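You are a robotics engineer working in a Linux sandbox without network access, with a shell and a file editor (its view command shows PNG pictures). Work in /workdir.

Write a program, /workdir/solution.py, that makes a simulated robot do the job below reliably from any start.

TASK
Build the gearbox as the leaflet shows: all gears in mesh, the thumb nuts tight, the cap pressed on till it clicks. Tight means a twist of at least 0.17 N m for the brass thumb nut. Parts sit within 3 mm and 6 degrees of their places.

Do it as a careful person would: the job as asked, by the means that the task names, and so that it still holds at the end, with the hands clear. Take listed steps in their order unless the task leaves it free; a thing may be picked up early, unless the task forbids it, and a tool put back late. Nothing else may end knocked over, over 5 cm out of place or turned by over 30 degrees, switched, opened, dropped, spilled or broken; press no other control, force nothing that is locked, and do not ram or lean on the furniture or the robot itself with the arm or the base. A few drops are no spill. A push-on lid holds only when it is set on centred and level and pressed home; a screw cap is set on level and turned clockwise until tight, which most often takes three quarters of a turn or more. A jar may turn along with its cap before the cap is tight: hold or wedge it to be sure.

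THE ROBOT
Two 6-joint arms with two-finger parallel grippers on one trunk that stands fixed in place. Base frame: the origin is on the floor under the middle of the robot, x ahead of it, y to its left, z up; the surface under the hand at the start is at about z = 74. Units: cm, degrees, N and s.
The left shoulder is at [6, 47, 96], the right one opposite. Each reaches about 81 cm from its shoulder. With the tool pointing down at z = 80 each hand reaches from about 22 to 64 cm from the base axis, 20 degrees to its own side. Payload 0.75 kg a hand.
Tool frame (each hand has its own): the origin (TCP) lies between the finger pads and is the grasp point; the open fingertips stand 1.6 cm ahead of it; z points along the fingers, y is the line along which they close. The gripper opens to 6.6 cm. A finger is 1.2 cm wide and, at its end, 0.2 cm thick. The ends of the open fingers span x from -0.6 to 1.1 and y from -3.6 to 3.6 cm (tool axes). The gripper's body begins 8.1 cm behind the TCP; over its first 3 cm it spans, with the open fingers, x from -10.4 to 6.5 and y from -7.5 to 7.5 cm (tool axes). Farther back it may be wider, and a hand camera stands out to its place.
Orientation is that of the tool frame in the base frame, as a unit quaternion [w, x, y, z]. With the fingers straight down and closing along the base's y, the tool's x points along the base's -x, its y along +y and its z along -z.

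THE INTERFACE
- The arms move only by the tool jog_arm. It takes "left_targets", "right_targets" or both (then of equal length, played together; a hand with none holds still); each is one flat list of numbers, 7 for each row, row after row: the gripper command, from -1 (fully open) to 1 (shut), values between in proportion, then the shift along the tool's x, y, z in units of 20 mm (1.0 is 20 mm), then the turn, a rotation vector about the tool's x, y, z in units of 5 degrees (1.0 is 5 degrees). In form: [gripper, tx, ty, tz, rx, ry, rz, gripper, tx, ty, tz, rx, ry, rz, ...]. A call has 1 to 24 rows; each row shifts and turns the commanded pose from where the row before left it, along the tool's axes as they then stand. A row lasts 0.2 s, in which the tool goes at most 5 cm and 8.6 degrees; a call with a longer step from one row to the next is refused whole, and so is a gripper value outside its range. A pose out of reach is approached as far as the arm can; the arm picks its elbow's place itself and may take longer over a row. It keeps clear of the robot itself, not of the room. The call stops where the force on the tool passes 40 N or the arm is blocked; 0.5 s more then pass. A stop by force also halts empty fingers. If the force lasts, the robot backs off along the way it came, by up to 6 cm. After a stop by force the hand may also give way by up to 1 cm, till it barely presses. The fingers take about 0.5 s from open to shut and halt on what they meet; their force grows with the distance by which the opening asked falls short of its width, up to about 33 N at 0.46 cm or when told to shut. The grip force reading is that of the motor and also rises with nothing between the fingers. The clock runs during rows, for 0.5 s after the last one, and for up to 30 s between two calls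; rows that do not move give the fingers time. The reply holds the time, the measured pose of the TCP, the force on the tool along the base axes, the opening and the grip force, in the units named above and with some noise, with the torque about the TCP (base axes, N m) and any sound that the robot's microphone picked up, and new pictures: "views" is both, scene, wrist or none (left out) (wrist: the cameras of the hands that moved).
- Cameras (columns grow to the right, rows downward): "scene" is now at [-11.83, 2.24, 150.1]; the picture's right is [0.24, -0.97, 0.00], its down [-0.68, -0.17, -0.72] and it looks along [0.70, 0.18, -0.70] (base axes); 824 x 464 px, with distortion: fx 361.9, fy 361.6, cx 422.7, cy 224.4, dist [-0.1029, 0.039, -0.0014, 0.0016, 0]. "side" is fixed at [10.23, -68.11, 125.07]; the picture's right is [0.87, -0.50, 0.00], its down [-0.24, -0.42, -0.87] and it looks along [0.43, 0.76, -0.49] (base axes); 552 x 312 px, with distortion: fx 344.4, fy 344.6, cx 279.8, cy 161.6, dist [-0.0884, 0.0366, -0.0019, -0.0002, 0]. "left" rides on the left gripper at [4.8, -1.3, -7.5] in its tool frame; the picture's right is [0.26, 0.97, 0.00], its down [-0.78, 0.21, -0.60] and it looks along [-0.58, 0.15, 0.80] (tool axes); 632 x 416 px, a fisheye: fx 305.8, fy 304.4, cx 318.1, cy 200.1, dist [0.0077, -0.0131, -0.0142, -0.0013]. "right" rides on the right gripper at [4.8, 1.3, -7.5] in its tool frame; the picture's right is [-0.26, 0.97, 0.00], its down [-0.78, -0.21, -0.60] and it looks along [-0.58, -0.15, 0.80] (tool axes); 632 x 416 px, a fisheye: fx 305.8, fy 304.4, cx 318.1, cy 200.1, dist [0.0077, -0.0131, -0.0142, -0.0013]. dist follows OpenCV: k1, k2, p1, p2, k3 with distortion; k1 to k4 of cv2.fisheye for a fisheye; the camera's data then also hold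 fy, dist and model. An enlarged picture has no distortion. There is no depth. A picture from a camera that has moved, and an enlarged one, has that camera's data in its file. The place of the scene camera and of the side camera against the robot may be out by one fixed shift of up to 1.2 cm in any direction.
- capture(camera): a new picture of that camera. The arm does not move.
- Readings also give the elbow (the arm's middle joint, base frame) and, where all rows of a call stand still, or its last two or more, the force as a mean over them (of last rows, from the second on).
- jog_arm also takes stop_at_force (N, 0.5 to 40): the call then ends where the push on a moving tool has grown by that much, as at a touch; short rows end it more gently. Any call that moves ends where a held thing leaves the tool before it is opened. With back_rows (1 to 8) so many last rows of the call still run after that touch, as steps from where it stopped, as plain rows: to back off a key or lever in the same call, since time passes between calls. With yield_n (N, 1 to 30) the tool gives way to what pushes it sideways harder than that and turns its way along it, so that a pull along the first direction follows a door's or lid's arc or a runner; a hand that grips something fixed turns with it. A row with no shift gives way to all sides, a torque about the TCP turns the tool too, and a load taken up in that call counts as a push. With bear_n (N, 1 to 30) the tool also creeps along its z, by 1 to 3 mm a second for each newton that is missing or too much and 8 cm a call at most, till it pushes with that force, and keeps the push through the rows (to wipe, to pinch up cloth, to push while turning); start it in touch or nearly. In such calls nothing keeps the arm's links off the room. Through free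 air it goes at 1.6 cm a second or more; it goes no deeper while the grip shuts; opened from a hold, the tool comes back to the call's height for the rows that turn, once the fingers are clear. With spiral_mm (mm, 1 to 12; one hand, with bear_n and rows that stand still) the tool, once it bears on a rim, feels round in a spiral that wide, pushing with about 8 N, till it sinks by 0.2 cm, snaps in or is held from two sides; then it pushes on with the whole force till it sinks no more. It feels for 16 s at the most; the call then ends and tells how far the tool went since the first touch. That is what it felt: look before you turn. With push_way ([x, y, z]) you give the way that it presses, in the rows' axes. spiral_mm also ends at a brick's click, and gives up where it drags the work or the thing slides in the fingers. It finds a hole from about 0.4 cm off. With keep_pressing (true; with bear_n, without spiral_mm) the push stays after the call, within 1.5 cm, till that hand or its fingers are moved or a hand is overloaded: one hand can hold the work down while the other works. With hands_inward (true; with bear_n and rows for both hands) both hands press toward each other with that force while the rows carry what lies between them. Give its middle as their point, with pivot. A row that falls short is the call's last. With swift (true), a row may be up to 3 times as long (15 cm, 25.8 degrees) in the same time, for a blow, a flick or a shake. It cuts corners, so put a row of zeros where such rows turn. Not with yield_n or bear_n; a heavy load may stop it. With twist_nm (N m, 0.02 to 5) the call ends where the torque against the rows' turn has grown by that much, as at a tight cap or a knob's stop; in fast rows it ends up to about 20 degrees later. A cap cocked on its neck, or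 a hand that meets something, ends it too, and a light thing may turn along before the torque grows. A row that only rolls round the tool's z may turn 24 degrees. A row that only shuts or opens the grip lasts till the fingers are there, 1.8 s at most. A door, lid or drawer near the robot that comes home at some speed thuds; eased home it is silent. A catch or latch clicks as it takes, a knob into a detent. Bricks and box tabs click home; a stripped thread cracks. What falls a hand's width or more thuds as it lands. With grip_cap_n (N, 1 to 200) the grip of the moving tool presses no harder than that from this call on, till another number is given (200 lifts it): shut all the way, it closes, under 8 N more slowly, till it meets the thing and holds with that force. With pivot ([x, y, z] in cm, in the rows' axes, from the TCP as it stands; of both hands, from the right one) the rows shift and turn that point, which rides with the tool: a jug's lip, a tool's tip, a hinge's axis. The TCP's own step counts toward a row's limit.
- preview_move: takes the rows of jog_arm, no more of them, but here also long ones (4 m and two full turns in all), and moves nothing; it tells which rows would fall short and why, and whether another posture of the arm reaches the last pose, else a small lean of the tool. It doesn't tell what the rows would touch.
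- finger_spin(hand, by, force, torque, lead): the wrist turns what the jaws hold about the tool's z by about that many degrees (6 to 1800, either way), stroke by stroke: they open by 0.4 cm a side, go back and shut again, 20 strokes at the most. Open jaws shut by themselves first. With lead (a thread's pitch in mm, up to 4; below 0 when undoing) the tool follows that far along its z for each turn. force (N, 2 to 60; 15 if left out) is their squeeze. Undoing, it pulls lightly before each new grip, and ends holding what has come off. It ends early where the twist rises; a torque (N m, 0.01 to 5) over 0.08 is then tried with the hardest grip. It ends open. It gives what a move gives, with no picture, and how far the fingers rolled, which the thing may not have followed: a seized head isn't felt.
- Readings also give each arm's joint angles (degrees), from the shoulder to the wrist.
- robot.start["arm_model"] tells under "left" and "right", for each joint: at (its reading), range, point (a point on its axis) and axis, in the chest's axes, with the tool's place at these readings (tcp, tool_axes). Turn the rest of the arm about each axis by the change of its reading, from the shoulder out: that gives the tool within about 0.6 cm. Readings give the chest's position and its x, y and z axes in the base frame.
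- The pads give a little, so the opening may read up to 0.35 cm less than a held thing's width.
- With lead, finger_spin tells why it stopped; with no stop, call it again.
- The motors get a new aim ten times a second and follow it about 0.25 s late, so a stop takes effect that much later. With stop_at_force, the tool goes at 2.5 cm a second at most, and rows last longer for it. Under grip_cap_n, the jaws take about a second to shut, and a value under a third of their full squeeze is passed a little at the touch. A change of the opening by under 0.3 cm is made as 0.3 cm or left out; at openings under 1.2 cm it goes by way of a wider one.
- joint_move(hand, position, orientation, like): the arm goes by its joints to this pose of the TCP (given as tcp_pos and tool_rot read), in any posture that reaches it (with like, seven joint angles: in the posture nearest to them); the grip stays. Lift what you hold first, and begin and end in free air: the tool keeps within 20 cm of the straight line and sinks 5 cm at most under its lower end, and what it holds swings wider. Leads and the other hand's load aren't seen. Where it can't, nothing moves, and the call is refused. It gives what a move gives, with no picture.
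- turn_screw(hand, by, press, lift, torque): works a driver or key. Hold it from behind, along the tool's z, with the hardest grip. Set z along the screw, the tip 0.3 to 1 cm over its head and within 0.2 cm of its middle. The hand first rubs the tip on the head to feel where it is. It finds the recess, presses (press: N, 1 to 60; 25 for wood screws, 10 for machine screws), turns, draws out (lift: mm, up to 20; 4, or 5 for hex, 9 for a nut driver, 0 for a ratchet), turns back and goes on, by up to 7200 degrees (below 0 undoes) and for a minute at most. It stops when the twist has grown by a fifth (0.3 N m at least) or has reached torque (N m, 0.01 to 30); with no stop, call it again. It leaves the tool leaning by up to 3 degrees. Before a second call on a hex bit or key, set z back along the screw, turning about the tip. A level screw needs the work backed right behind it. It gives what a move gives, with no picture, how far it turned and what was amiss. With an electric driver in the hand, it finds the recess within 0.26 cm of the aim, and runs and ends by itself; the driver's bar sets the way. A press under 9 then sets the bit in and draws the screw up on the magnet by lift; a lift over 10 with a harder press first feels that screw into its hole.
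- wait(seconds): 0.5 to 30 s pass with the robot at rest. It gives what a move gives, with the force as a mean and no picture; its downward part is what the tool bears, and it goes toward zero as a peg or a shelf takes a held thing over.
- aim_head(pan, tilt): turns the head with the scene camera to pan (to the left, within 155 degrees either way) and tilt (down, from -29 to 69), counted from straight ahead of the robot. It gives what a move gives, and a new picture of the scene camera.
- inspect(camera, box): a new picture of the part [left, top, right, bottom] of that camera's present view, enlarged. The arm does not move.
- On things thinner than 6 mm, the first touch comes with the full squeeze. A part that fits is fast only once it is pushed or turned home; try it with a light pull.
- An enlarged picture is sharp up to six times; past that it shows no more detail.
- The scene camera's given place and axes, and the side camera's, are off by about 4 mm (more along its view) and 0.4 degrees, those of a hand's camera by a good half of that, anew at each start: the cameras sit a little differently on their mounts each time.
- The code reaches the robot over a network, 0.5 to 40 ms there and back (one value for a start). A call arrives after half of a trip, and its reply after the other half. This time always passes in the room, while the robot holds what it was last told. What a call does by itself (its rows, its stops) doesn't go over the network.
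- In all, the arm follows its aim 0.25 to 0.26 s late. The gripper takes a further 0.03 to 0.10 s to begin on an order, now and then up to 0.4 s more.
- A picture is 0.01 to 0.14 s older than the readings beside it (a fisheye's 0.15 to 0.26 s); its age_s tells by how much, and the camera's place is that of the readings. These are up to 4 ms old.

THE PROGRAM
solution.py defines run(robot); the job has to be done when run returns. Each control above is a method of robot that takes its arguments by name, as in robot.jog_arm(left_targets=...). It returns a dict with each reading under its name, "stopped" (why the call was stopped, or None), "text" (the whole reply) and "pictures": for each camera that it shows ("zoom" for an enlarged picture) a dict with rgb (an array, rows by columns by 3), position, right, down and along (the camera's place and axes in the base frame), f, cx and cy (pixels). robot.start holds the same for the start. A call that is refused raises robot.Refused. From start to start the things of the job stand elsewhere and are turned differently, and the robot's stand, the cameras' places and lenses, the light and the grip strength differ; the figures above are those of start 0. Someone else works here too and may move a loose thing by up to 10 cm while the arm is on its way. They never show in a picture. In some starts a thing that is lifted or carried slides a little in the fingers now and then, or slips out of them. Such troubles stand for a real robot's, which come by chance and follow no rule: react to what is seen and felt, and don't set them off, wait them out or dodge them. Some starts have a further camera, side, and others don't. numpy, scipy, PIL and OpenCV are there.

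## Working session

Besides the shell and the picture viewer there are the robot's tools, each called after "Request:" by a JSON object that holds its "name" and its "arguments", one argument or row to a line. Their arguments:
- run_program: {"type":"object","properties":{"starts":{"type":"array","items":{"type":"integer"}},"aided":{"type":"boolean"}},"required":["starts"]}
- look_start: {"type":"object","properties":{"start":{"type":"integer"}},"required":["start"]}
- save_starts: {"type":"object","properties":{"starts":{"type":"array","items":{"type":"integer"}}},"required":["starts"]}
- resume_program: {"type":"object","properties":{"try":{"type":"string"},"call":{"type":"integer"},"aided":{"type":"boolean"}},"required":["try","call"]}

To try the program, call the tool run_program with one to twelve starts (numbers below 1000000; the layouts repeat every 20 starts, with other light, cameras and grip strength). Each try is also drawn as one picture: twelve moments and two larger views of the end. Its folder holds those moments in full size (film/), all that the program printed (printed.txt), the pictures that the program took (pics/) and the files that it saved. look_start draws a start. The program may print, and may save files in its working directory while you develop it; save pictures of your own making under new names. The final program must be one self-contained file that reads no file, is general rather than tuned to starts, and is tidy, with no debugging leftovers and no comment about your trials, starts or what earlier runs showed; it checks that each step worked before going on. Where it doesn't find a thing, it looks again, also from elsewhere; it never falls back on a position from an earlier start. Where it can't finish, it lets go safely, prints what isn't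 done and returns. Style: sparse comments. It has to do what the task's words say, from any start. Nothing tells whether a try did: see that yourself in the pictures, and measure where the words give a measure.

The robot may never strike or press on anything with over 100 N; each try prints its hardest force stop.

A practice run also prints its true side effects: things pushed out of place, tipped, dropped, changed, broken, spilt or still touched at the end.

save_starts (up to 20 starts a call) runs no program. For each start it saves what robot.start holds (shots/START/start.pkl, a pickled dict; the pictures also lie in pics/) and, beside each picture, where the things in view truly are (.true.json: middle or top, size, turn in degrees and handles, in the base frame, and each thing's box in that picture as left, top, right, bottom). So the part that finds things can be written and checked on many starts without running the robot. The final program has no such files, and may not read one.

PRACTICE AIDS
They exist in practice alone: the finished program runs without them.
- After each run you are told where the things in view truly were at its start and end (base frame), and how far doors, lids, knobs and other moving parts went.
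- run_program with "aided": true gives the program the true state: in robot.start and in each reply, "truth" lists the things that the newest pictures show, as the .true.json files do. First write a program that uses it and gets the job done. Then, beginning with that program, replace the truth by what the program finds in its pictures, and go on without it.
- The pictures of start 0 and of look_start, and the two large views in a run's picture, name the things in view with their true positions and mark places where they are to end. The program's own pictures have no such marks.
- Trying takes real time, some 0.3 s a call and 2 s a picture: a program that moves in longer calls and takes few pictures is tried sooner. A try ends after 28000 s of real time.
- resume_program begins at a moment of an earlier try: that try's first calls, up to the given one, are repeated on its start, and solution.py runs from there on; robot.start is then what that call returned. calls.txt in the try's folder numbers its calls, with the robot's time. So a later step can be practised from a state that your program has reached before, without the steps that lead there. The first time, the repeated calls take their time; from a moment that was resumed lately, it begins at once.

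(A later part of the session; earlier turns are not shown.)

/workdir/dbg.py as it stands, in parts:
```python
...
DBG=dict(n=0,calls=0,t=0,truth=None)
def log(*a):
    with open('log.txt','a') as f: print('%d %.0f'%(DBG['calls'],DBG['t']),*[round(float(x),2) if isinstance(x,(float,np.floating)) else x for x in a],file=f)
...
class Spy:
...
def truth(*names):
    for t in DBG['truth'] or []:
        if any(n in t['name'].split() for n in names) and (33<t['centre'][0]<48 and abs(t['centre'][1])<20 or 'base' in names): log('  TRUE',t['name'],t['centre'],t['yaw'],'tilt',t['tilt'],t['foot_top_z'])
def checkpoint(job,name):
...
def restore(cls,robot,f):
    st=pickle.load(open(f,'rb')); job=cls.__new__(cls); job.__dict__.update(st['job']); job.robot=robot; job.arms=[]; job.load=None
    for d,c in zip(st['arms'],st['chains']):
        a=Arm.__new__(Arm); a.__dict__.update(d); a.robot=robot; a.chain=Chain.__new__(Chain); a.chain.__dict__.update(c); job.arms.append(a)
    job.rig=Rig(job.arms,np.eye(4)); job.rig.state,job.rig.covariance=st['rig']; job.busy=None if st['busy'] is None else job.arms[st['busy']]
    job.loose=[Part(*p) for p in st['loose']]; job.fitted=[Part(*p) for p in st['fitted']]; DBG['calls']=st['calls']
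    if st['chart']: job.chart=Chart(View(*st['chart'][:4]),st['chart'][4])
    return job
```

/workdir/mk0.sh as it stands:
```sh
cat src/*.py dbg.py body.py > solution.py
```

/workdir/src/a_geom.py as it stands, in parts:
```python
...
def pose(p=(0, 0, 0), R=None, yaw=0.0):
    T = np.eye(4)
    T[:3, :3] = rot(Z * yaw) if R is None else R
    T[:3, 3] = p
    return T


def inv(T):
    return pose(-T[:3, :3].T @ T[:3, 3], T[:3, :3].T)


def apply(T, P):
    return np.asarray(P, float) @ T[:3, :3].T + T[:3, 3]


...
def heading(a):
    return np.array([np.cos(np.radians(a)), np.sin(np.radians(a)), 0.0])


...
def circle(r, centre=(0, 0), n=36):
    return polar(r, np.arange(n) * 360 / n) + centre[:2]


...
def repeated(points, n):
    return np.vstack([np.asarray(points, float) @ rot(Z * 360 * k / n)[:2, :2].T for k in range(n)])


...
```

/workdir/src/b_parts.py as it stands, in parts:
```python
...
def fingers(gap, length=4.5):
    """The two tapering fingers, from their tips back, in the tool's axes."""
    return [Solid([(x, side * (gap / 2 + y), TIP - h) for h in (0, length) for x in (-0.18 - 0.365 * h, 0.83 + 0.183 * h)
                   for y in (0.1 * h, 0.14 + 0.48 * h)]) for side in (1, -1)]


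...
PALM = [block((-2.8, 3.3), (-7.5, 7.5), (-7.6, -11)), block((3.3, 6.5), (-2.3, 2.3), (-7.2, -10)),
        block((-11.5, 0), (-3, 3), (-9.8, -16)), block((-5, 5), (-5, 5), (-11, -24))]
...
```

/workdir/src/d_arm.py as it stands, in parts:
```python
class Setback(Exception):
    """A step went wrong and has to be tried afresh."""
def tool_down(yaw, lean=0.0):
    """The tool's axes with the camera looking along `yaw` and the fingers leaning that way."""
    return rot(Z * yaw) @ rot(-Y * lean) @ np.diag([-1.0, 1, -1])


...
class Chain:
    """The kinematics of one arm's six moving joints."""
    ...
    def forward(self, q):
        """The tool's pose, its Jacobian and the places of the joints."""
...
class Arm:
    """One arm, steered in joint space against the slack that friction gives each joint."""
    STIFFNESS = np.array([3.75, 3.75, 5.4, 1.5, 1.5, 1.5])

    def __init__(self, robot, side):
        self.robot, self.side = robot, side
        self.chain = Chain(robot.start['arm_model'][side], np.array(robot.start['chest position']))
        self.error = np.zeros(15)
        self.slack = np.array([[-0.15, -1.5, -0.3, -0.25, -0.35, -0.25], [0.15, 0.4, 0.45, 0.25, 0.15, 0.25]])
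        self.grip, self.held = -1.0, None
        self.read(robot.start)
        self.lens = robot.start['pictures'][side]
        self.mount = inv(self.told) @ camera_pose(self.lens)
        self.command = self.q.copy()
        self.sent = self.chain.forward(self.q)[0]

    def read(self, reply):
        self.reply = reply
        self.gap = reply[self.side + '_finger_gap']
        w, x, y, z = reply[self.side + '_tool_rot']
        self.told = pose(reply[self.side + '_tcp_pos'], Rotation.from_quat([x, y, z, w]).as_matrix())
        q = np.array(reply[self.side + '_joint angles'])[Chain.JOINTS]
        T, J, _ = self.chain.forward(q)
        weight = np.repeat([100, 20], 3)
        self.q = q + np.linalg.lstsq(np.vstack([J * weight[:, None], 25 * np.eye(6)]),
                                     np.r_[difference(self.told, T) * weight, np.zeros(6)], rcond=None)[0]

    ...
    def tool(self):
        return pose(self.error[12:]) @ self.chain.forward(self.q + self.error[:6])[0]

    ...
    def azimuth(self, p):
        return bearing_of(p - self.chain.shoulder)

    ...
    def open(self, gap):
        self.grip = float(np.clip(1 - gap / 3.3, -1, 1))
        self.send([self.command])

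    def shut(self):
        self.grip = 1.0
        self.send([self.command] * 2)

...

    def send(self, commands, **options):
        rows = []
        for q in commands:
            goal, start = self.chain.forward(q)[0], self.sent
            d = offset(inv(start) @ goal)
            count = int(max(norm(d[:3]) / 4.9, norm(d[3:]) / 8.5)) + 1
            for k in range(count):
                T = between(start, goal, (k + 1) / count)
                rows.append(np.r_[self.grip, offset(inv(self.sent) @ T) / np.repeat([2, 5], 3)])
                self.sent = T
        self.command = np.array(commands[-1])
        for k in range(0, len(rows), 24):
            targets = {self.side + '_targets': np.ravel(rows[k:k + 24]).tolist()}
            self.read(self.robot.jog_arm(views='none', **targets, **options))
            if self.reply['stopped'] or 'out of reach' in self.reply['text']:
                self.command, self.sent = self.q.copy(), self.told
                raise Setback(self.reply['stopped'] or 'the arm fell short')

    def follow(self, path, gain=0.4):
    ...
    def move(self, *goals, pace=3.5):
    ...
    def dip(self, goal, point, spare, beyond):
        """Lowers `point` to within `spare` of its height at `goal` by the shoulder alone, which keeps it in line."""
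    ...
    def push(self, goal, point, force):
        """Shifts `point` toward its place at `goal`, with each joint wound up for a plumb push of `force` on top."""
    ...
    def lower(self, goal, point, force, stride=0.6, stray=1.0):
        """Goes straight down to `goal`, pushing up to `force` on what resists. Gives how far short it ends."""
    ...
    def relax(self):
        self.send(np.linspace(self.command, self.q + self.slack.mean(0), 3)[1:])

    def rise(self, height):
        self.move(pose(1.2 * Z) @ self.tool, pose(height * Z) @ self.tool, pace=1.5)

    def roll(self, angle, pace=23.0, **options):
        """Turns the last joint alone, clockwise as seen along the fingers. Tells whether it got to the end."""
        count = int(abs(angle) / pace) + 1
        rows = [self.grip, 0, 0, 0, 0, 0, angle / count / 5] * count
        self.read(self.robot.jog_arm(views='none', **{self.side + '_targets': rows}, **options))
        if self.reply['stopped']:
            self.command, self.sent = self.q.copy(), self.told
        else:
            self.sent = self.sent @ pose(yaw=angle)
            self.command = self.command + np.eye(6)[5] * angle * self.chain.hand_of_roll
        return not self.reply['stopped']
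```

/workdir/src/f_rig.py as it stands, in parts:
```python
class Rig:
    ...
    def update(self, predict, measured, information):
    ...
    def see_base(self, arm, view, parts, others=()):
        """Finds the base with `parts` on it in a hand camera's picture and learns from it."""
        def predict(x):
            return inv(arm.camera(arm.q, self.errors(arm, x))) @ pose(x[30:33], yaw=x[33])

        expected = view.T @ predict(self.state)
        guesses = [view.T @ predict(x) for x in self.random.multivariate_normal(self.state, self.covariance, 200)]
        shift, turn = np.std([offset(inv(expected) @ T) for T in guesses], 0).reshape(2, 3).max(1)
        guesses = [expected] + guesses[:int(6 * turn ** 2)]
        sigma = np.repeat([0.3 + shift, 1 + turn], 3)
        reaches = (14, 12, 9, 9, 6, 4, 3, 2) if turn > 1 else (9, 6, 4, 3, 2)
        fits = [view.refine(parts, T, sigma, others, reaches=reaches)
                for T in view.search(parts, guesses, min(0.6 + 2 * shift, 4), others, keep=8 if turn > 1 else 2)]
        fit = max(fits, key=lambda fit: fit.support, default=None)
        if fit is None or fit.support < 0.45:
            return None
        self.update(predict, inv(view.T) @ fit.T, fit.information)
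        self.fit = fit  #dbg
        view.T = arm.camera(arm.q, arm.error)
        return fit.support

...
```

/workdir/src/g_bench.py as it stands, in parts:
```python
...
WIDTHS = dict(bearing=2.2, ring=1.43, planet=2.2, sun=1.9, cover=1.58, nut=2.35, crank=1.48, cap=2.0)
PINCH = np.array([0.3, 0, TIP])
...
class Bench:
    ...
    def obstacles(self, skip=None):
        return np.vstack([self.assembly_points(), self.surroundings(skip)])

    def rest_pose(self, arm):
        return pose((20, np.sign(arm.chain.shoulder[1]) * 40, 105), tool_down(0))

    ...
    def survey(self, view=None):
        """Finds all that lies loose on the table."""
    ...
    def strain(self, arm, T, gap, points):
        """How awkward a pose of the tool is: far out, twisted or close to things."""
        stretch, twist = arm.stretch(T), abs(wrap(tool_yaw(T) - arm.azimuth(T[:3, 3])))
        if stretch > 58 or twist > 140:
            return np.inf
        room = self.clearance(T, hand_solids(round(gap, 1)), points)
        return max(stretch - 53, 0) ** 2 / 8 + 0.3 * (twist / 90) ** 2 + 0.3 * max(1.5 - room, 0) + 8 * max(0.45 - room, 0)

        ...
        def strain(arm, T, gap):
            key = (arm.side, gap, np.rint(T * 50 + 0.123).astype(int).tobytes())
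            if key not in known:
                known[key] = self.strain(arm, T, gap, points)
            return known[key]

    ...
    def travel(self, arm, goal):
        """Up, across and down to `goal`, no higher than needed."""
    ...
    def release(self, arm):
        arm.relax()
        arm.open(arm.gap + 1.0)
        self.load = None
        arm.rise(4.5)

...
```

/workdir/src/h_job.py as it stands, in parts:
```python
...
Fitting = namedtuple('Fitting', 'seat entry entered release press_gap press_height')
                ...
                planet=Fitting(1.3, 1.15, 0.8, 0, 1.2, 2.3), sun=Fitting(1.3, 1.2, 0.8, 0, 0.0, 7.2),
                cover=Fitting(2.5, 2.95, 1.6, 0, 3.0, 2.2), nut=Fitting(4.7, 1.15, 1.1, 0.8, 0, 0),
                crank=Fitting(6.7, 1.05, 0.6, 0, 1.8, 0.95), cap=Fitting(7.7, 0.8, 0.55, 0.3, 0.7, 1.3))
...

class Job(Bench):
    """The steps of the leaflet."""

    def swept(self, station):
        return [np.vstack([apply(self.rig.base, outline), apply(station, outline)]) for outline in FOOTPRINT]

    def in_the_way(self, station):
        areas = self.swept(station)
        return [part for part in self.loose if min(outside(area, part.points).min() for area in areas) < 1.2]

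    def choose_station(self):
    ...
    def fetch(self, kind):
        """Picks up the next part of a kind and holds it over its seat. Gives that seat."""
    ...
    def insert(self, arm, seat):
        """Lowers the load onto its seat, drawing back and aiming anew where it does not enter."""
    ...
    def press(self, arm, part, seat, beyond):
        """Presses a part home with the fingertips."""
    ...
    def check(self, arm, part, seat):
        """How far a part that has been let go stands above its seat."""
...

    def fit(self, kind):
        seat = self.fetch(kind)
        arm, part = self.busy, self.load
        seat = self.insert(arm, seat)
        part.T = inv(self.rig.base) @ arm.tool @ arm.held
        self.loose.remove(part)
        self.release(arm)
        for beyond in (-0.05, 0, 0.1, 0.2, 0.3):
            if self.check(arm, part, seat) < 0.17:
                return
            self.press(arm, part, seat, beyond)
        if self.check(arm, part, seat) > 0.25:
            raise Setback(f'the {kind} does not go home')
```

```bash
cd /workdir && grep -v taken runs/030_start105/log.txt | cut -c1-200 | tail -n +13
```

```text
581 627 turned [1.52 1.79 4.48] 2.3 q6 -148.9 lag [ 0.05 -1.45 -0.38  0.21  0.09 -1.21] [0.06, 0.05, 0.03] [-2.7, 4.6, -0.3]
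584 632    lower 0.0 [1.87 0.15 0.63] [-0.7, 0.4, 3.6]
585 633 shut [ 1.81 -0.31  0.94] 2.27 q6 150.1 lag [ 0.03 -0.51 -0.04  0.18  0.02 -0.45] [0.18, 0.21, 0.03] [3.2, -3.1, 7.3]
586 633 [('gearb', -81.0, 74.0), ('brass', 128.0, 78.8)]
587 634 pushed [ 2.12 -0.78  0.51] 2.27 q6 150.37 lag [-0.15  0.93  0.24  0.07  0.13 -0.33] [0.31, 0.17, 0.06] [3.7, -4.2, 15.3]
588 636 fast [ 1.68  4.62 -3.38] 2.24 q6 -48.82 lag [ 0.04  0.68 -0.07  0.41 -0.44 -1.14] [0.2, -0.01, 0.05] [-6.5, 10.5, 11.8]
589 636 [('gearb', -81.0, 74.0), ('brass', -77.0, 78.7)]
590 637 creep [ 1.86  4.54 -3.52] 2.24 q6 -52.18 lag [ 0.06  0.64 -0.02  0.37 -0.43 -0.78] [0.27, 0.14, 0.05] [0.8, -0.2, 14.3]
591 639    wait [ 1.87  4.47 -3.64] 2.24 q6 -52.32 lag [ 0.08  0.65 -0.05  0.32 -0.37 -0.65] [0.33, 0.14, 0.04] [1.2, -0.4, 15.3]
592 639 creep [ 2.09  4.46 -3.71] 2.24 q6 -55.3 lag [ 0.09  0.63 -0.04  0.34 -0.34 -0.66] [0.26, 0.18, 0.08] [1.1, -0.2, 15.1]
593 641    wait [ 2.08  4.47 -3.84] 2.24 q6 -55.3 lag [ 0.09  0.66 -0.13  0.34 -0.25 -0.67] [0.32, 0.15, 0.04] [0.8, 0.1, 14.4]
594 642 creep [ 2.15  4.41 -3.92] 2.24 q6 -58.17 lag [ 0.1   0.65 -0.11  0.3  -0.24 -0.79] [0.3, 0.14, 0.04] [0.3, -0.7, 15.1]
595 643    wait [ 1.99  4.34 -4.06] 2.24 q6 -58.22 lag [ 0.08  0.66 -0.16  0.32 -0.19 -0.74] [0.29, 0.15, 0.08] [1.6, -0.1, 15.0]
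596 644 creep [ 2.07  4.35 -3.98] 2.24 q6 -60.98 lag [ 0.1   0.57  0.02  0.28 -0.36 -0.99] [-0.33, -0.14, 0.11] [-10.9, 14.1, 11.4]
597 645    wait [ 2.08  4.32 -4.  ] 2.24 q6 -61.01 lag [ 0.1   0.52  0.13  0.29 -0.46 -0.95] [-0.33, -0.12, 0.06] [-10.1, 13.6, 12.4]
598 646 creep [ 2.22  4.23 -4.04] 2.24 q6 -63.99 lag [ 0.08  0.52  0.11  0.34 -0.4  -0.97] [0.27, 0.13, 0.08] [-0.9, 1.2, 13.2]
599 648    wait [ 2.26  4.22 -4.11] 2.24 q6 -64.42 lag [ 0.11  0.51  0.12  0.27 -0.39 -0.55] [-0.02, -0.09, 0.04] [-3.9, 6.4, 14.3]
600 648 [('gearb', -81.0, 74.0), ('brass', -93.0, 78.7)]
601 648 creep [ 2.39  4.12 -4.1 ] 2.24 q6 -67.07 lag [ 0.12  0.51  0.13  0.27 -0.36 -0.89] [0.26, 0.17, 0.09] [1.2, -0.3, 13.7]
602 650    wait [ 2.38  4.11 -4.1 ] 2.24 q6 -67.11 lag [ 0.11  0.51  0.13  0.28 -0.36 -0.86] [0.23, 0.16, 0.05] [1.4, -0.3, 13.9]
603 651 creep [ 2.48  4.09 -4.38] 2.24 q6 -70.14 lag [ 0.15  0.52  0.05  0.19 -0.23 -0.82] [0.29, 0.14, 0.06] [7.0, -8.4, 14.1]
604 652    wait [ 2.71  4.17 -4.6 ] 2.24 q6 -70.21 lag [ 0.18  0.51  0.02  0.19 -0.17 -0.75] [0.23, 0.2, 0.03] [6.1, -7.5, 14.7]
605 653 creep [ 2.8   4.16 -4.58] 2.24 q6 -72.92 lag [ 0.18  0.41  0.22  0.21 -0.35 -1.05] [-0.34, -0.12, 0.09] [-10.3, 15.1, 10.3]
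606 654    wait [ 2.72  4.13 -4.59] 2.24 q6 -72.93 lag [ 0.18  0.4   0.24  0.18 -0.37 -1.04] [-0.3, -0.11, 0.05] [-9.4, 12.7, 10.1]
607 655 creep [ 2.92  4.   -5.12] 2.24 q6 -76.29 lag [ 0.17  0.35  0.24  0.22 -0.27 -0.68] [0.25, 0.18, 0.04] [7.5, -10.6, 14.5]
608 657    wait [ 2.76  3.93 -5.28] 2.24 q6 -76.33 lag [ 0.16  0.39  0.13  0.2  -0.16 -0.64] [0.32, 0.25, 0.05] [7.9, -8.5, 14.3]
609 658 creep [ 2.78  4.04 -5.2 ] 2.24 q6 -78.89 lag [ 0.17  0.4   0.13  0.21 -0.18 -1.07] [-0.07, 0.02, 0.13] [-6.0, 9.5, 9.0]
610 659    wait [ 2.79  3.93 -5.3 ] 2.24 q6 -78.98 lag [ 0.16  0.33  0.24  0.2  -0.26 -0.99] [-0.32, -0.13, 0.11] [-6.0, 8.1, 9.8]
611 659 [('gearb', -81.0, 74.0), ('brass', -109.0, 78.7)]
612 660 creep [ 2.8   3.89 -5.2 ] 2.24 q6 -81.69 lag [ 0.17  0.34  0.24  0.18 -0.26 -1.28] [0.0, 0.13, 0.27] [-4.4, 8.0, 7.5]
613 661    wait [ 2.88  3.82 -5.29] 2.24 q6 -81.79 lag [ 0.17  0.32  0.26  0.18 -0.24 -1.17] [-0.22, -0.05, 0.18] [-4.6, 7.6, 8.9]
614 662 creep [ 2.91  3.8  -5.28] 2.24 q6 -83.79 lag [ 0.17  0.33  0.25  0.19 -0.23 -2.18] [0.08, 0.13, 0.37] [2.1, -0.5, 9.8]
615 664    wait [ 2.84  3.85 -5.29] 2.24 q6 -83.9 lag [ 0.18  0.32  0.26  0.16 -0.25 -2.07] [0.0, 0.12, 0.39] [0.7, -0.7, 11.2]
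616 664 creep [ 2.44  3.42 -5.38] 2.3 q6 -86.52 lag [ 0.11  0.31  0.26  0.19 -0.23 -2.45] [0.41, 0.33, 0.46] [3.5, -4.6, 12.7]
617 666    wait [ 2.48  3.43 -5.37] 2.3 q6 -86.57 lag [ 0.1   0.31  0.26  0.21 -0.22 -2.39] [0.28, 0.29, 0.47] [3.2, -3.3, 12.6]
618 667 creep [ 1.85  3.12 -5.46] 2.35 q6 -89.8 lag [ 0.07  0.31  0.25  0.1  -0.24 -2.17] [0.0, 0.02, 0.49] [-2.7, 2.7, 11.4]
619 668    wait [ 1.84  3.12 -5.56] 2.35 q6 -89.9 lag [ 0.07  0.3   0.25  0.1  -0.24 -2.06] [0.04, 0.15, 0.47] [-2.8, 3.0, 11.3]
620 669 creep [ 1.56  2.89 -5.54] 2.41 q6 -92.06 lag [ 0.08  0.3   0.25 -0.01 -0.23 -2.9 ] [0.0, -0.12, 0.6] [-4.1, 2.3, 10.8]
621 670    wait [ 1.42  2.86 -5.54] 2.41 q6 -92.22 lag [ 0.07  0.31  0.24 -0.03 -0.25 -2.74] [0.04, 0.02, 0.6] [-3.1, 2.4, 11.8]
622 670 [('gearb', -81.0, 74.0), ('brass', -127.0, 78.7)]
623 671 creep [ 1.15  3.   -5.78] 2.41 q6 -94.8 lag [ 0.09  0.27  0.26 -0.11 -0.31 -3.16] [0.08, -0.1, 0.75] [-1.6, -0.3, 11.4]
624 673    wait [ 1.16  3.07 -5.78] 2.41 q6 -94.91 lag [ 0.09  0.28  0.25 -0.1  -0.32 -3.06] [0.13, 0.03, 0.78] [-1.2, -0.7, 11.3]
625 674 creep [ 1.24  3.2  -5.96] 2.41 q6 -96.58 lag [ 0.07  0.24  0.29 -0.01 -0.35 -4.39] [0.24, 0.25, 0.93] [4.2, -5.8, 14.8]
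626 675    wait [ 1.28  3.24 -5.91] 2.41 q6 -96.67 lag [ 0.04  0.26  0.26  0.08 -0.33 -4.29] [0.28, 0.3, 0.97] [3.4, -6.0, 13.9]
627 676 creep [ 0.7   3.96 -5.96] 2.41 q6 -100.12 lag [ 0.03  0.25  0.25  0.11 -0.56 -3.85] [0.05, 0.18, 0.77] [-1.7, 2.0, 9.2]
628 677    wait [ 0.93  3.82 -6.01] 2.41 q6 -100.51 lag [ 0.05  0.27  0.21  0.09 -0.45 -3.46] [0.33, 0.2, 0.79] [1.1, -1.4, 13.9]
629 678 creep [ 1.08  3.89 -6.07] 2.41 q6 -103.39 lag [ 0.14  0.26  0.22 -0.1  -0.44 -3.58] [0.15, -0.1, 0.85] [-7.6, 8.7, 10.9]
630 680    wait [ 1.18  3.88 -6.21] 2.41 q6 -103.6 lag [ 0.14  0.23  0.25 -0.1  -0.44 -3.37] [0.08, -0.1, 0.77] [-6.5, 6.7, 11.2]
631 680 creep [ 1.56  4.06 -6.23] 2.38 q6 -106.66 lag [ 0.12  0.22  0.27  0.07 -0.43 -3.31] [0.02, 0.14, 0.67] [-3.6, 3.6, 12.3]
632 682    wait [ 1.55  4.1  -6.25] 2.38 q6 -106.68 lag [ 0.1   0.22  0.27  0.13 -0.44 -3.28] [-0.02, 0.11, 0.64] [-2.4, 3.5, 12.3]
633 682 [('gearb', -96.0, 74.0), ('brass', -141.0, 78.7)]
634 683 creep [ 1.86  4.03 -6.42] 2.41 q6 -109.69 lag [ 0.18  0.21  0.25 -0.01 -0.34 -3.28] [0.29, 0.05, 0.82] [-0.3, -0.9, 11.4]
635 684    wait [ 1.92  4.01 -6.5 ] 2.41 q6 -109.81 lag [ 0.2   0.19  0.26 -0.06 -0.33 -3.16] [0.26, 0.05, 0.83] [0.4, -0.6, 13.0]
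636 685 creep [ 2.06  4.49 -6.56] 2.38 q6 -112.19 lag [ 0.18  0.2   0.24  0.11 -0.38 -3.77] [0.07, 0.08, 0.89] [-3.4, 3.7, 13.1]
637 686    wait [ 2.24  4.59 -6.65] 2.38 q6 -112.31 lag [ 0.19  0.19  0.24  0.12 -0.36 -3.66] [-0.02, 0.14, 0.83] [-3.4, 2.2, 11.9]
638 687 creep [ 2.36  4.24 -6.83] 2.35 q6 -115.41 lag [ 0.2   0.17  0.24  0.08 -0.25 -3.55] [0.36, 0.09, 0.88] [5.8, -8.2, 13.6]
639 689    wait [ 2.38  4.16 -6.71] 2.35 q6 -115.5 lag [ 0.23  0.19  0.23 -0.01 -0.24 -3.47] [0.29, 0.08, 0.86] [4.0, -4.4, 12.5]
640 689 creep [ 2.36  4.81 -6.82] 2.3 q6 -118.49 lag [ 0.23  0.18  0.22  0.08 -0.35 -3.48] [-0.23, -0.09, 0.78] [-7.7, 11.4, 10.5]
641 691    wait [ 2.36  4.74 -6.81] 2.3 q6 -118.66 lag [ 0.23  0.18  0.23  0.07 -0.35 -3.31] [-0.21, -0.17, 0.76] [-8.4, 10.7, 8.9]
642 692 creep [ 2.12  4.02 -7.13] 2.32 q6 -122.4 lag [ 0.22  0.29 -0.04 -0.08  0.05 -2.57] [-0.1, -0.01, 0.58] [-2.7, 2.4, 10.2]
643 693    wait [ 2.14  3.97 -7.13] 2.32 q6 -122.39 lag [ 0.2   0.28 -0.03 -0.03  0.06 -2.58] [-0.29, 0.02, 0.58] [-3.1, 4.0, 10.3]
644 693 [('gearb', -112.0, 74.0), ('brass', -157.0, 78.7)]
645 694 creep [ 2.05  4.77 -7.45] 2.3 q6 -124.78 lag [ 0.21  0.21  0.05  0.07 -0.17 -3.18] [0.22, 0.15, 0.68] [1.0, 0.8, 16.1]
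646 696    wait [ 2.09  4.75 -7.44] 2.3 q6 -124.88 lag [ 0.21  0.37 -0.26  0.08  0.14 -3.08] [0.31, 0.22, 0.72] [7.1, -9.6, 14.4]
647 696 creep [ 1.94  5.88 -7.31] 2.3 q6 -127.71 lag [ 0.23  0.37 -0.26  0.19 -0.12 -3.26] [-0.12, -0.14, 0.64] [-9.6, 13.5, 9.9]
648 698    wait [ 2.04  5.86 -7.37] 2.3 q6 -127.81 lag [ 0.23  0.35 -0.23  0.19 -0.13 -3.15] [0.03, 0.09, 0.7] [-3.5, 5.7, 11.4]
649 699 creep [ 2.22  6.1  -7.46] 2.3 q6 -130.41 lag [ 0.29  0.34 -0.22  0.13 -0.14 -3.55] [0.11, -0.17, 0.84] [-2.7, 3.6, 12.6]
650 700    wait [ 2.25  6.05 -7.44] 2.3 q6 -130.48 lag [ 0.3   0.34 -0.23  0.09 -0.12 -3.48] [0.17, -0.07, 0.82] [-2.1, 3.1, 11.4]
651 701 creep [ 2.27  6.41 -7.33] 2.3 q6 -133.38 lag [ 0.32  0.33 -0.17  0.1  -0.25 -3.59] [0.09, 0.06, 0.76] [0.5, 1.0, 11.2]
652 702    wait [ 2.25  6.32 -7.37] 2.3 q6 -133.41 lag [ 0.31  0.36 -0.25  0.12 -0.16 -3.55] [0.17, 0.23, 0.8] [3.3, -2.6, 12.8]
653 703 creep [ 2.68  6.64 -7.38] 2.3 q6 -136.63 lag [ 0.35  0.36 -0.25  0.16 -0.16 -3.33] [-0.01, -0.13, 0.77] [-9.1, 11.3, 10.2]
654 705    wait [ 2.84  6.48 -7.44] 2.3 q6 -137.08 lag [ 0.37  0.32 -0.19  0.12 -0.15 -2.88] [-0.06, -0.21, 0.69] [-8.1, 12.0, 9.1]
655 705 [('gearb', -127.0, 74.0), ('brass', -172.0, 78.7)]
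655 705 t: 704.7
left_tcp_pos: [41.57, 3.87, 79.77]
left_tool_rot: [-0.032, 0.996, -0.085, 0.012]
left_contact_force: [-8.1, 12.0, 9.1]
left_mean force: [-8.02, 11.23, 9.66]
left_wrist_torque: [-0.06, -0.21, 0.69]
left_finger_gap: 2.3
left_finger_force: 22.6
left_joint angles: [51.7, 54.5, 0.0, 52.7, -3.6, 74.6, -137.1]
left_elbow: [23.3, 25.09, 108.6]
right_tcp_pos: [19.69, -39.37, 105.69]
right_tool_rot: [0.017, 0.013, 0.999, 0.03]
right_contact_force: [0.4, -0.1, -0.4]
right_mean force: [0.05, 0.11, 0.05]
right_wrist_torque: [0.02, 0.0, -0.04]
right_finger_gap: 2.49
right_finger_force: 0.1
right_joint angles: [26.5, -41.3, 0.0, 125.3, 2.1, 92.8, 28.0]
right_elbow: [-7.7, -53.8, 122.5]
chest position: [-0.01, -0.0, 96.0]
chest axes: [[1.0, 0.0, 0.0002], [0.0, 1.0, -0.0001], [-0.0002, 0.0001, 1.0]]
head pan, tilt: [-0.1, 55.1]
656 705 [('gearb', -127.0, 74.0), ('brass', -172.0, 78.7)]
```

```bash
cd /workdir
ls runs/030_start105/*.pkl; cat > body.py <<'E'
def run(robot):
    robot=Spy(robot); job=restore(Job,robot,'/workdir/runs/030_start105/cp_0584_near.pkl')
    arm=job.busy; seat,goal=job.extra; foot=np.array([0,0,arm.held[2,3]]); s=arm.chain.hand_of_roll
    def show(n): log(n,(apply(arm.tool,foot)-goal[:3,3]-goal[:3,:3]@arm.held[:3,3])*10,arm.gap,arm.reply['left_finger_force'],'q6',arm.q[5],'lag',(arm.command-arm.q)[[1,5]],arm.reply[arm.side+'_wrist_torque'][2],arm.reply[arm.side+'_contact_force'][2])
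    def tr():
        robot.capture(camera=arm.side); log([(t['name'][:5],t['yaw'],t['foot_top_z'][0]) for t in DBG['truth'] if 'base' in t['name'] or 'nut' in t['name'] and t['centre'][2]>78])
    try:
        log(arm.held)
        g=pose(goal[:3,3]+goal[:3,:3]@arm.held[:3,3]-apply(arm.tool,foot)+.55*Z)@arm.tool
        arm.move(pose(.6*Z)@g); arm.dip(g,foot,.1,0); show('set')
        arm.shut(); show('shut'); tr()
        arm.push(arm.tool,foot,4); show('pushed')
        arm.roll(220); show('fast'); tr()
        for k in range(30):
            arm.roll(3.0); show('creep')
            if k%4==3: tr()
        tr()
    except Setback as e: log('SETBACK',e)
E
sh mk0.sh
```

```text
runs/030_start105/cp_0584_near.pkl
```

Request:
{"name": "resume_program", "arguments": {
  "try": "030_start105",
  "call": 584,
  "aided": true
}}

```text
start 105: the program ran to its end; ended at 661 s after 44 calls; force stops 0; side effects: gb nut2 is still touched; picture: runs/031_start105/film.png
truly, at the start (base frame, cm): gearbox base middle [46.5, 4.8, 76.9], turned -79.0 degrees; skate bearing middle [28.3, 2.7, 75.5], turned -100.0 degrees; skate bearing middle [27.3, -2.6, 75.5], turned -100.0 degrees; skate bearing middle [26.4, -7.9, 75.5], turned -100.0 degrees; skate bearing middle [25.4, -13.2, 75.5], turned -100.0 degrees; ring gear middle [49.1, 29.8, 74.6], turned 5.0 degrees; planet gear middle [27.0, 32.9, 75.1], turned -46.0 degrees; planet gear middle [26.5, 25.7, 75.1], turned -102.0 degrees; planet gear middle [26.7, 18.5, 75.1], turned -90.0 degrees; sun gear middle [35.4, 31.1, 77.6], turned 40.0 degrees; three-armed cover middle [43.0, -15.1, 75.1], turned 26.0 degrees; hand crank middle [34.3, 17.7, 75.7], turned -92.0 degrees; brass thumb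 nut middle [52.5, 18.7, 74.8], turned -65.0 degrees; brass thumb nut middle [28.8, 9.0, 74.8], turned 90.0 degrees; brass thumb nut middle [34.0, 10.5, 74.8], turned -117.0 degrees; shaft cap middle [54.3, -9.7, 74.7], turned 152.0 degrees
truly, at the end (base frame, cm): gearbox base middle [39.6, 1.7, 76.9], turned -81.0 degrees; ring gear middle [39.9, 0.3, 75.8], turned -81.0 degrees; planet gear middle [38.6, -3.1, 76.5], turned -7.0 degrees; planet gear middle [43.4, 0.8, 76.5], turned -67.0 degrees; planet gear middle [37.5, 3.1, 76.5], turned -159.0 degrees; sun gear middle [39.8, 0.2, 78.9], turned 12.0 degrees; three-armed cover middle [40.6, -0.7, 77.6], turned 40.0 degrees; hand crank middle [30.2, 24.3, 75.7], turned -106.0 degrees; brass thumb nut middle [52.5, 18.7, 74.8], turned -65.0 degrees; brass thumb nut middle [28.8, 9.0, 74.8], turned 90.0 degrees; brass thumb nut middle [41.3, 4.2, 79.5], turned -158.0 degrees; shaft cap middle [54.3, -9.7, 74.7], turned 152.0 degrees; bearing stand middle [26.4, -5.1, 74.8], turned -99.0 degrees; gearbox leaflet middle [69.7, -1.4, 87.3], turned -89.0 degrees; burnt nozzle middle [30.0, 40.5, 76.4], turned -90.0 degrees; nozzle stand middle [30.0, 40.5, 75.2], turned -90.0 degrees
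```

```bash
cd /workdir && grep -v taken runs/031_start105/log.txt | cut -c1-200
```

```text
584 0 [[-0.72  0.7   0.04  0.06]
 [ 0.7   0.72 -0.01  0.01]
 [-0.04  0.02 -1.    1.8 ]
 [ 0.    0.    0.    1.  ]]
585 633  dip [ 0.85  1.35 -1.8 ]
585 633 set [0.85 1.35 3.7 ] 2.91 0.0 q6 150.3 lag [-3.08  0.2 ] -0.03 -3.9
586 634 shut [-0.39  3.38  4.51] 2.3 23.1 q6 150.7 lag [-3.02 -0.2 ] -0.06 -1.5
587 634 [('gearb', -80.0, 74.0), ('brass', 129.0, 78.8)]
588 635 pushed [-0.41  3.47  4.02] 2.3 23.4 q6 150.91 lag [ 0.02 -0.27] -0.05 8.2
589 637 fast [-0.43  3.46  2.15] 2.3 23.0 q6 -68.23 lag [-0.12 -1.13] 0.03 5.6
590 637 [('gearb', -80.0, 74.0), ('brass', -94.0, 78.7)]
591 638 creep [-0.38  3.35  2.17] 2.3 23.0 q6 -71.5 lag [-0.12 -0.87] 0.06 5.5
592 639 creep [-0.42  3.35  2.17] 2.3 22.9 q6 -74.43 lag [-0.12 -0.93] 0.11 9.7
593 640 creep [-0.4   3.33  2.04] 2.3 23.3 q6 -77.73 lag [-0.12 -0.64] 0.14 10.6
594 640 creep [-0.38  3.36  2.03] 2.3 23.2 q6 -80.58 lag [-0.12 -0.79] 0.12 10.9
595 640 [('gearb', -81.0, 74.0), ('brass', -106.0, 78.7)]
596 641 creep [-0.37  3.39  2.04] 2.3 22.7 q6 -83.62 lag [-0.11 -0.75] 0.07 8.3
597 642 creep [-0.37  3.41  2.03] 2.3 23.1 q6 -86.71 lag [-0.12 -0.66] 0.02 6.8
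598 643 creep [-0.4   3.43  2.03] 2.3 23.1 q6 -89.83 lag [-0.12 -0.54] 0.05 7.1
599 644 creep [-0.34  3.4   2.04] 2.3 23.3 q6 -92.79 lag [-0.11 -0.58] 0.05 6.3
600 644 [('gearb', -81.0, 74.0), ('brass', -118.0, 78.7)]
601 644 creep [-0.38  3.42  2.03] 2.3 22.9 q6 -95.61 lag [-0.12 -0.75] 0.02 7.0
602 645 creep [-0.37  3.44  2.03] 2.3 22.5 q6 -98.59 lag [-0.12 -0.78] 0.09 8.4
603 646 creep [-0.36  3.42  1.95] 2.3 22.9 q6 -101.68 lag [-0.12 -0.69] 0.08 9.5
604 647 creep [-0.35  3.43  1.94] 2.3 22.8 q6 -104.59 lag [-0.13 -0.78] 0.06 7.5
605 647 [('gearb', -81.0, 74.0), ('brass', -130.0, 78.7)]
606 648 creep [-0.43  3.46  1.95] 2.3 22.9 q6 -107.72 lag [-0.1  -0.65] 0.06 8.5
607 648 creep [-0.37  3.44  1.9 ] 2.3 22.9 q6 -110.5 lag [-0.09 -0.87] 0.1 9.2
608 649 creep [-0.33  3.4   1.91] 2.3 23.0 q6 -113.5 lag [-0.08 -0.86] 0.08 7.8
609 650 creep [-0.39  3.36  1.93] 2.3 23.1 q6 -116.52 lag [-0.08 -0.84] 0.14 8.6
610 650 [('gearb', -81.0, 74.0), ('brass', -142.0, 78.7)]
611 651 creep [-0.36  3.34  1.85] 2.3 22.9 q6 -119.2 lag [-0.09 -1.17] 0.12 6.0
612 651 creep [-0.41  3.43  1.82] 2.3 22.9 q6 -122.3 lag [-0.1  -1.07] 0.11 4.9
613 652 creep [-0.42  3.41  1.83] 2.3 22.4 q6 -124.81 lag [-0.1  -1.56] 0.23 6.7
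614 653 creep [-0.34  3.39  1.83] 2.3 23.0 q6 -127.75 lag [-0.12 -1.61] 0.27 7.2
615 653 [('gearb', -81.0, 74.0), ('brass', -154.0, 78.7)]
616 654 creep [-0.28  3.37  1.74] 2.3 22.7 q6 -130.73 lag [-0.13 -1.64] 0.23 4.7
617 654 creep [-0.27  3.34  1.6 ] 2.32 22.9 q6 -133.83 lag [-0.16 -1.53] 0.19 5.7
618 655 creep [-0.34  3.32  1.6 ] 2.3 23.0 q6 -137.11 lag [-0.16 -1.26] 0.14 5.9
619 656 creep [-0.33  3.33  1.51] 2.3 23.4 q6 -140.41 lag [-0.16 -0.95] 0.13 7.3
620 656 [('gearb', -81.0, 74.0), ('brass', -155.0, 78.7)]
621 657 creep [-0.39  3.3   1.33] 2.3 23.1 q6 -143.41 lag [-0.16 -0.95] 0.12 8.2
622 657 creep [-0.44  3.32  1.11] 2.27 23.1 q6 -146.42 lag [-0.16 -0.95] 0.09 8.5
623 658 creep [-0.44  3.33  1.02] 2.24 23.4 q6 -149.12 lag [-0.17 -1.25] 0.17 6.5
624 659 creep [-0.3   3.33  0.95] 2.24 22.9 q6 -152.0 lag [-0.18 -1.36] 0.28 7.0
625 659 [('gearb', -81.0, 74.0), ('brass', -155.0, 78.7)]
626 660 creep [-0.26  3.44  0.94] 2.24 23.4 q6 -154.67 lag [-0.18 -1.7 ] 0.33 4.5
627 661 creep [-0.12  3.6   0.8 ] 2.24 23.1 q6 -157.62 lag [-0.26 -1.75] 0.31 2.2
628 661 [('gearb', -81.0, 74.0), ('brass', -158.0, 78.7)]
```

```bash
cd /workdir
cat > t18.py <<'E'
exec(open('dev.py').read())
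import re
st=pickle.load(open('runs/030_start105/cp_0584_near.pkl','rb')); ch=Chain.__new__(Chain); ch.__dict__.update(st['chains'][0]); q=st['arms'][0]['q']
L=[];Tq=[]
for l in open('runs/030_start105/log.txt'):
    if ' lag ' in l:
        b=re.findall(r'\[([^\]]*)\]',l); lag=np.array(b[1].split(),float); M=np.array(b[2].split(','),float); F=np.array(b[3].split(','),float)
        J=ch.forward(q)[1]; tau=np.degrees(J[:3]).T@F/100+J[3:].T@M; L.append(lag);Tq.append(tau)
L=np.array(L);Tq=np.array(Tq)
for j in range(6): print(j,np.polyfit(L[:,j],Tq[:,j],1),np.corrcoef(L[:,j],Tq[:,j])[0,1].round(2),Tq[:,j].std().round(2),L[:,j].std().round(2))
E
python3 t18.py; grep -rho "finger_force: [0-9.]*" runs/*/printed.txt runs/*/log.txt 2>/dev/null | sort | uniq -c | sort -k3 -n | tail -20; ls runs
```

```text
0 [-2.74 -0.16] -0.57 0.44 0.09
1 [-3.41 -5.09] -0.8 2.97 0.69
2 [-2.99 -2.15] -0.31 2.61 0.27
3 [-1.15  0.1 ] -0.66 0.21 0.12
4 [-2.35  0.12] -0.35 1.41 0.21
5 [-0.26 -0.13] -0.98 0.35 1.32
      1 finger_force: 0.0
      3 finger_force: 0.1
      1 finger_force: 0.2
      1 finger_force: 22.6
002_start0
003_start0
004_start0
005_start0
005_start3
006_start3
007_start3
008_start2
009_start0
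010_start0
011_start4
012_start4
013_start4
014_start4
015_start0
016_start100
017_start101
017_start102
017_start103
017_start104
017_start105
017_start106
017_start107
017_start108
017_start109
017_start110
018_start111
018_start112
018_start113
018_start114
018_start115
018_start116
018_start117
018_start118
018_start119
019_start105
020_start105
021_start105
022_start105
023_start105
024_start105
025_start105
026_start105
027_start105
028_start105
029_start105
030_start105
031_start105
```

```bash
cd /workdir && python3 - <<'E'
import re
p='src/d_arm.py'; s=open(p).read()
s=s.replace("STIFFNESS = np.array([3.75, 3.75, 5.4, 1.5, 1.5, 1.5])","STIFFNESS = np.array([3.75, 3.75, 5.4, 1.5, 1.5, 0.25])")
s=s.replace("""        self.grip, self.held = -1.0, None
""","""        self.grip, self.held, self.clicks = -1.0, None, 0
""")
s=s.replace("""        self.reply = reply
""","""        self.reply = reply
        self.clicks += 'click' in reply.get('text', '')
""")
s=s.replace("""            targets = {self.side + '_targets': np.ravel(rows[k:k + 24]).tolist()}
            self.read(self.robot.jog_arm(views='none', **targets, **options))
            if self.reply['stopped'] or 'out of reach' in self.reply['text']:
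                self.command, self.sent = self.q.copy(), self.told
                raise Setback(self.reply['stopped'] or 'the arm fell short')
""","""            self.jog(rows[k:k + 24])
""")
s=s.replace("""    def send(self, commands, **options):
""","""    def jog(self, rows, **options):
        self.read(self.robot.jog_arm(views='none', **{self.side + '_targets': np.ravel(rows).tolist()}, **options))
        if self.reply['stopped'] or 'out of reach' in self.reply['text']:
            self.command, self.sent = self.q.copy(), self.told
            raise Setback(self.reply['stopped'] or 'the arm fell short')

    def send(self, commands):
""")
s=s[:s.index("    def roll(")]+'''    def roll(self, angle, **options):
        """Turns the last joint alone, clockwise as seen along the fingers."""
        count = int(abs(angle) / 23) + 1
        self.sent = self.sent @ pose(yaw=angle)
        self.command = self.command + np.eye(6)[5] * angle * self.chain.hand_of_roll
        self.jog([[self.grip, 0, 0, 0, 0, 0, angle / count / 5]] * count, **options)

    def roll_to(self, angle, **options):
        self.roll(angle - self.command[5] * self.chain.hand_of_roll, **options)

    def creep(self, steps):
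        """Rolls on in small steps and gives the torque after each."""
        torques = []
        for _ in range(steps):
            self.roll(3)
            torques.append(self.reply[self.side + '_wrist_torque'][2])
        return torques
'''
open(p,'w').write(s)

p='src/h_job.py'; s=open(p).read()
s=s.replace("nut=Fitting(4.7, 1.15, 1.1, 0.8, 0, 0)","nut=Fitting(4.7, 1.15, 0.85, 0.55, 0, 0)")
s=s.replace("""

class Job(Bench):""","""
# Radius and height of the space that a hand takes up while it turns a nut.
SWEEP = np.array([np.r_[p, z] for r, z in ((5, 4), (7, 6), (10, 8), (13.5, 10), (13.5, 13), (13.5, 16), (13.5, 19), (9, 23))
                  for p in circle(r, n=48)])
TIGHT = 0.17


class Job(Bench):""".lstrip('\n').join(['\n','']),1)
s=s[:s.index("    def fit(self, kind):")]+'''    def steady(self, helper, stud):
        """Presses on a corner of the base with the free hand. Gives the poses by which it came."""
        points, options = np.vstack([self.obstacles(), SWEEP + stud]), []
        for corner in apply(self.rig.base, np.c_[repeated([(6.0, 6.0)], 4), np.full(4, 1.3)]):
            for way in helper.azimuth(corner) + np.arange(-60, 61, 20):
                for lean, roll in [(lean, roll) for lean in (30, 38, 46) for roll in range(-90, 91, 30)]:
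                    touch = pose(corner, tool_down(way, lean)) @ pose(yaw=roll) @ pose(-PINCH)
                    path = [pose(6 * Z - 8 * heading(way)) @ touch, pose(2 * Z) @ touch, touch]
                    low = min(apply(touch, solid.corners)[:, 2].min() for solid in PALM) - self.table
                    cost = max(3 - low, 0) ** 2 + 0.5 * abs(way - helper.azimuth(corner)) / 60 + lean / 40
                    for T in path:
                        cost += self.strain(helper, T, 0, points) if cost < 20 else 0
                    options.append((cost, path, (corner, way, lean, roll)))  #dbg
        log('STEADY', min(options, key=lambda option: option[0])[::2])  #dbg
        path = min(options, key=lambda option: option[0])[1]
        helper.grip = 1.0
        self.travel(helper, path[0])
        helper.move(path[1])
        if helper.lower(pose(-1.0 * Z) @ path[2], PINCH, 9, stray=1.5) < 0.1:
            raise Setback('the free hand missed the base')
        return path

    def screw(self, arm):
        """Runs the nut down in long strokes, then twists until the fingers slip. Gives the twist that it bore."""
        twist = 0.0
        for stroke in range(14):
            try:
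                arm.roll_to(150, twist_nm=0.12)
                seated = stroke > 7
            except Setback:
                seated = True
            log(' stroke', seated, arm.gap, arm.q[5], arm.reply[arm.side + '_wrist_torque'][2], arm.tool[:3, 3])  #dbg
            arm.open(3.0)
            arm.roll_to(-150)
            idle = np.mean(arm.creep(5)) if seated else 0
            arm.shut()
            if abs(arm.gap - WIDTHS['nut']) > 0.35:
                raise Setback('the fingers lost the nut')
            if seated:
                torques = arm.creep(18)
                log(' twist', idle, torques, arm.reply[arm.side + '_finger_force'])  #dbg
                twist = max(twist, np.mean(sorted(torques)[-2:]) - idle)
                if twist > TIGHT + 0.05:
                    break
        return twist

    def fit_nut(self):
        seat = self.fetch('nut')
        arm, part = self.busy, self.load
        seat = self.insert(arm, seat)
        part.T = inv(self.rig.base) @ arm.tool @ arm.held
        self.loose.remove(part)
        self.fitted.append(part)
        self.load = None
        arm.relax()
        helper = self.arms[arm is self.arms[0]]
        path = self.steady(helper, (self.rig.base @ seat)[:3, 3])
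        twist = self.screw(arm)
        arm.open(3.0)
        helper.relax()
        helper.move(path[1], path[0])
        self.travel(helper, self.rest_pose(helper))
        arm.rise(4.5)
        arm.roll_to(0)
        log('nut', twist, self.check(arm, part, seat))  #dbg

    def fit(self, kind):
        seat = self.fetch(kind)
        arm, part = self.busy, self.load
        seat = self.insert(arm, seat)
        part.T = inv(self.rig.base) @ arm.tool @ arm.held
        self.loose.remove(part)
        self.release(arm)
        for beyond in (-0.05, 0, 0.1, 0.2, 0.3):
            if self.check(arm, part, seat) < 0.17:
                return
            self.press(arm, part, seat, beyond)
        if self.check(arm, part, seat) > 0.25:
            raise Setback(f'the {kind} does not go home')
'''
open(p,'w').write(s)
p='src/f_rig.py'; s=open(p).read()
s=s.replace("fit.support < 0.45","fit.support < 0.36"); open(p,'w').write(s)
p='dbg.py'; s=open(p).read()
s=s.replace("job.arms.append(a)","job.arms.append(a); a.clicks=0; a.chain.hand_of_roll=-1.0"); open(p,'w').write(s)
E
sed -n 1,20p src/h_job.py
cat > body.py <<'E'
def run(robot):
    robot=Spy(robot); job=restore(Job,robot,'/workdir/runs/028_start105/cp_0527_cover.pkl')
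    try:
        job.survey()
        for k in range(3):
            job.fit_nut(); truth('nut','base'); checkpoint(job,'nut')
        job.fit('crank'); checkpoint(job,'crank')
        job.fit('cap')
    except Setback as e: log('SETBACK',e)
E
sh mk0.sh
```

```text
# The seat's height on the base; over it, where a part meets its guide, counts as entered and is let go;
# the opening and the height on the part for pressing it home.
Fitting = namedtuple('Fitting', 'seat entry entered release press_gap press_height')
FITTINGS = dict(bearing=Fitting(1.33, 1.42, 1.1, 0.55, 1.25, 0.7), ring=Fitting(1.2, 2.5, 0.6, 0, 0.0, 1.19),
                planet=Fitting(1.3, 1.15, 0.8, 0, 1.2, 2.3), sun=Fitting(1.3, 1.2, 0.8, 0, 0.0, 7.2),
                cover=Fitting(2.5, 2.95, 1.6, 0, 3.0, 2.2), nut=Fitting(4.7, 1.15, 0.85, 0.55, 0, 0),
                crank=Fitting(6.7, 1.05, 0.6, 0, 1.8, 0.95), cap=Fitting(7.7, 0.8, 0.55, 0.3, 0.7, 1.3))
FOOTPRINT = [np.c_[box(*limits), np.zeros(4)] for limits in ((-7.1, 7.1, -7.1, 7.1), (-10.1, -7, -2, 2))]

# Radius and height of the space that a hand takes up while it turns a nut.
SWEEP = np.array([np.r_[p, z] for r, z in ((5, 4), (7, 6), (10, 8), (13.5, 10), (13.5, 13), (13.5, 16), (13.5, 19), (9, 23))
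                  for p in circle(r, n=48)])
TIGHT = 0.17


class Job(Bench):
    """The steps of the leaflet."""
```

Request:
{"name": "resume_program", "arguments": {
  "try": "028_start105",
  "call": 527,
  "aided": true
}}

```text
start 105: the program ran to its end; ended at 684 s after 109 calls; force stops 0; side effects: none; picture: runs/032_start105/film.png
truly, at the start (base frame, cm): gearbox base middle [46.5, 4.8, 76.9], turned -79.0 degrees; skate bearing middle [28.3, 2.7, 75.5], turned -100.0 degrees; skate bearing middle [27.3, -2.6, 75.5], turned -100.0 degrees; skate bearing middle [26.4, -7.9, 75.5], turned -100.0 degrees; skate bearing middle [25.4, -13.2, 75.5], turned -100.0 degrees; ring gear middle [49.1, 29.8, 74.6], turned 5.0 degrees; planet gear middle [27.0, 32.9, 75.1], turned -46.0 degrees; planet gear middle [26.5, 25.7, 75.1], turned -102.0 degrees; planet gear middle [26.7, 18.5, 75.1], turned -90.0 degrees; sun gear middle [35.4, 31.1, 77.6], turned 40.0 degrees; three-armed cover middle [43.0, -15.1, 75.1], turned 26.0 degrees; hand crank middle [34.3, 17.7, 75.7], turned -92.0 degrees; brass thumb nut middle [52.5, 18.7, 74.8], turned -65.0 degrees; brass thumb nut middle [28.8, 9.0, 74.8], turned 90.0 degrees; brass thumb nut middle [34.0, 10.5, 74.8], turned -117.0 degrees; shaft cap middle [54.3, -9.7, 74.7], turned 152.0 degrees
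truly, at the end (base frame, cm): gearbox base middle [39.8, 1.2, 76.9], turned -79.0 degrees; ring gear middle [40.1, -0.1, 75.8], turned -79.0 degrees; planet gear middle [38.9, -3.6, 76.5], turned -5.0 degrees; planet gear middle [43.6, 0.5, 76.5], turned -65.0 degrees; planet gear middle [37.7, 2.6, 76.5], turned -156.0 degrees; sun gear middle [40.1, -0.2, 78.9], turned 12.0 degrees; three-armed cover middle [40.9, -1.2, 77.6], turned 41.0 degrees; hand crank middle [30.2, 24.3, 75.7], turned -106.0 degrees; brass thumb nut middle [52.5, 18.7, 74.8], turned -65.0 degrees; brass thumb nut middle [28.8, 9.0, 74.8], turned 90.0 degrees; brass thumb nut middle [41.4, 3.8, 79.5], turned 165.0 degrees; shaft cap middle [54.3, -9.7, 74.7], turned 152.0 degrees; bearing stand middle [26.4, -5.1, 74.8], turned -99.0 degrees; gearbox leaflet middle [69.7, -1.4, 87.3], turned -89.0 degrees; burnt nozzle middle [30.0, 40.5, 76.4], turned -90.0 degrees; nozzle stand middle [30.0, 40.5, 75.2], turned -90.0 degrees
```

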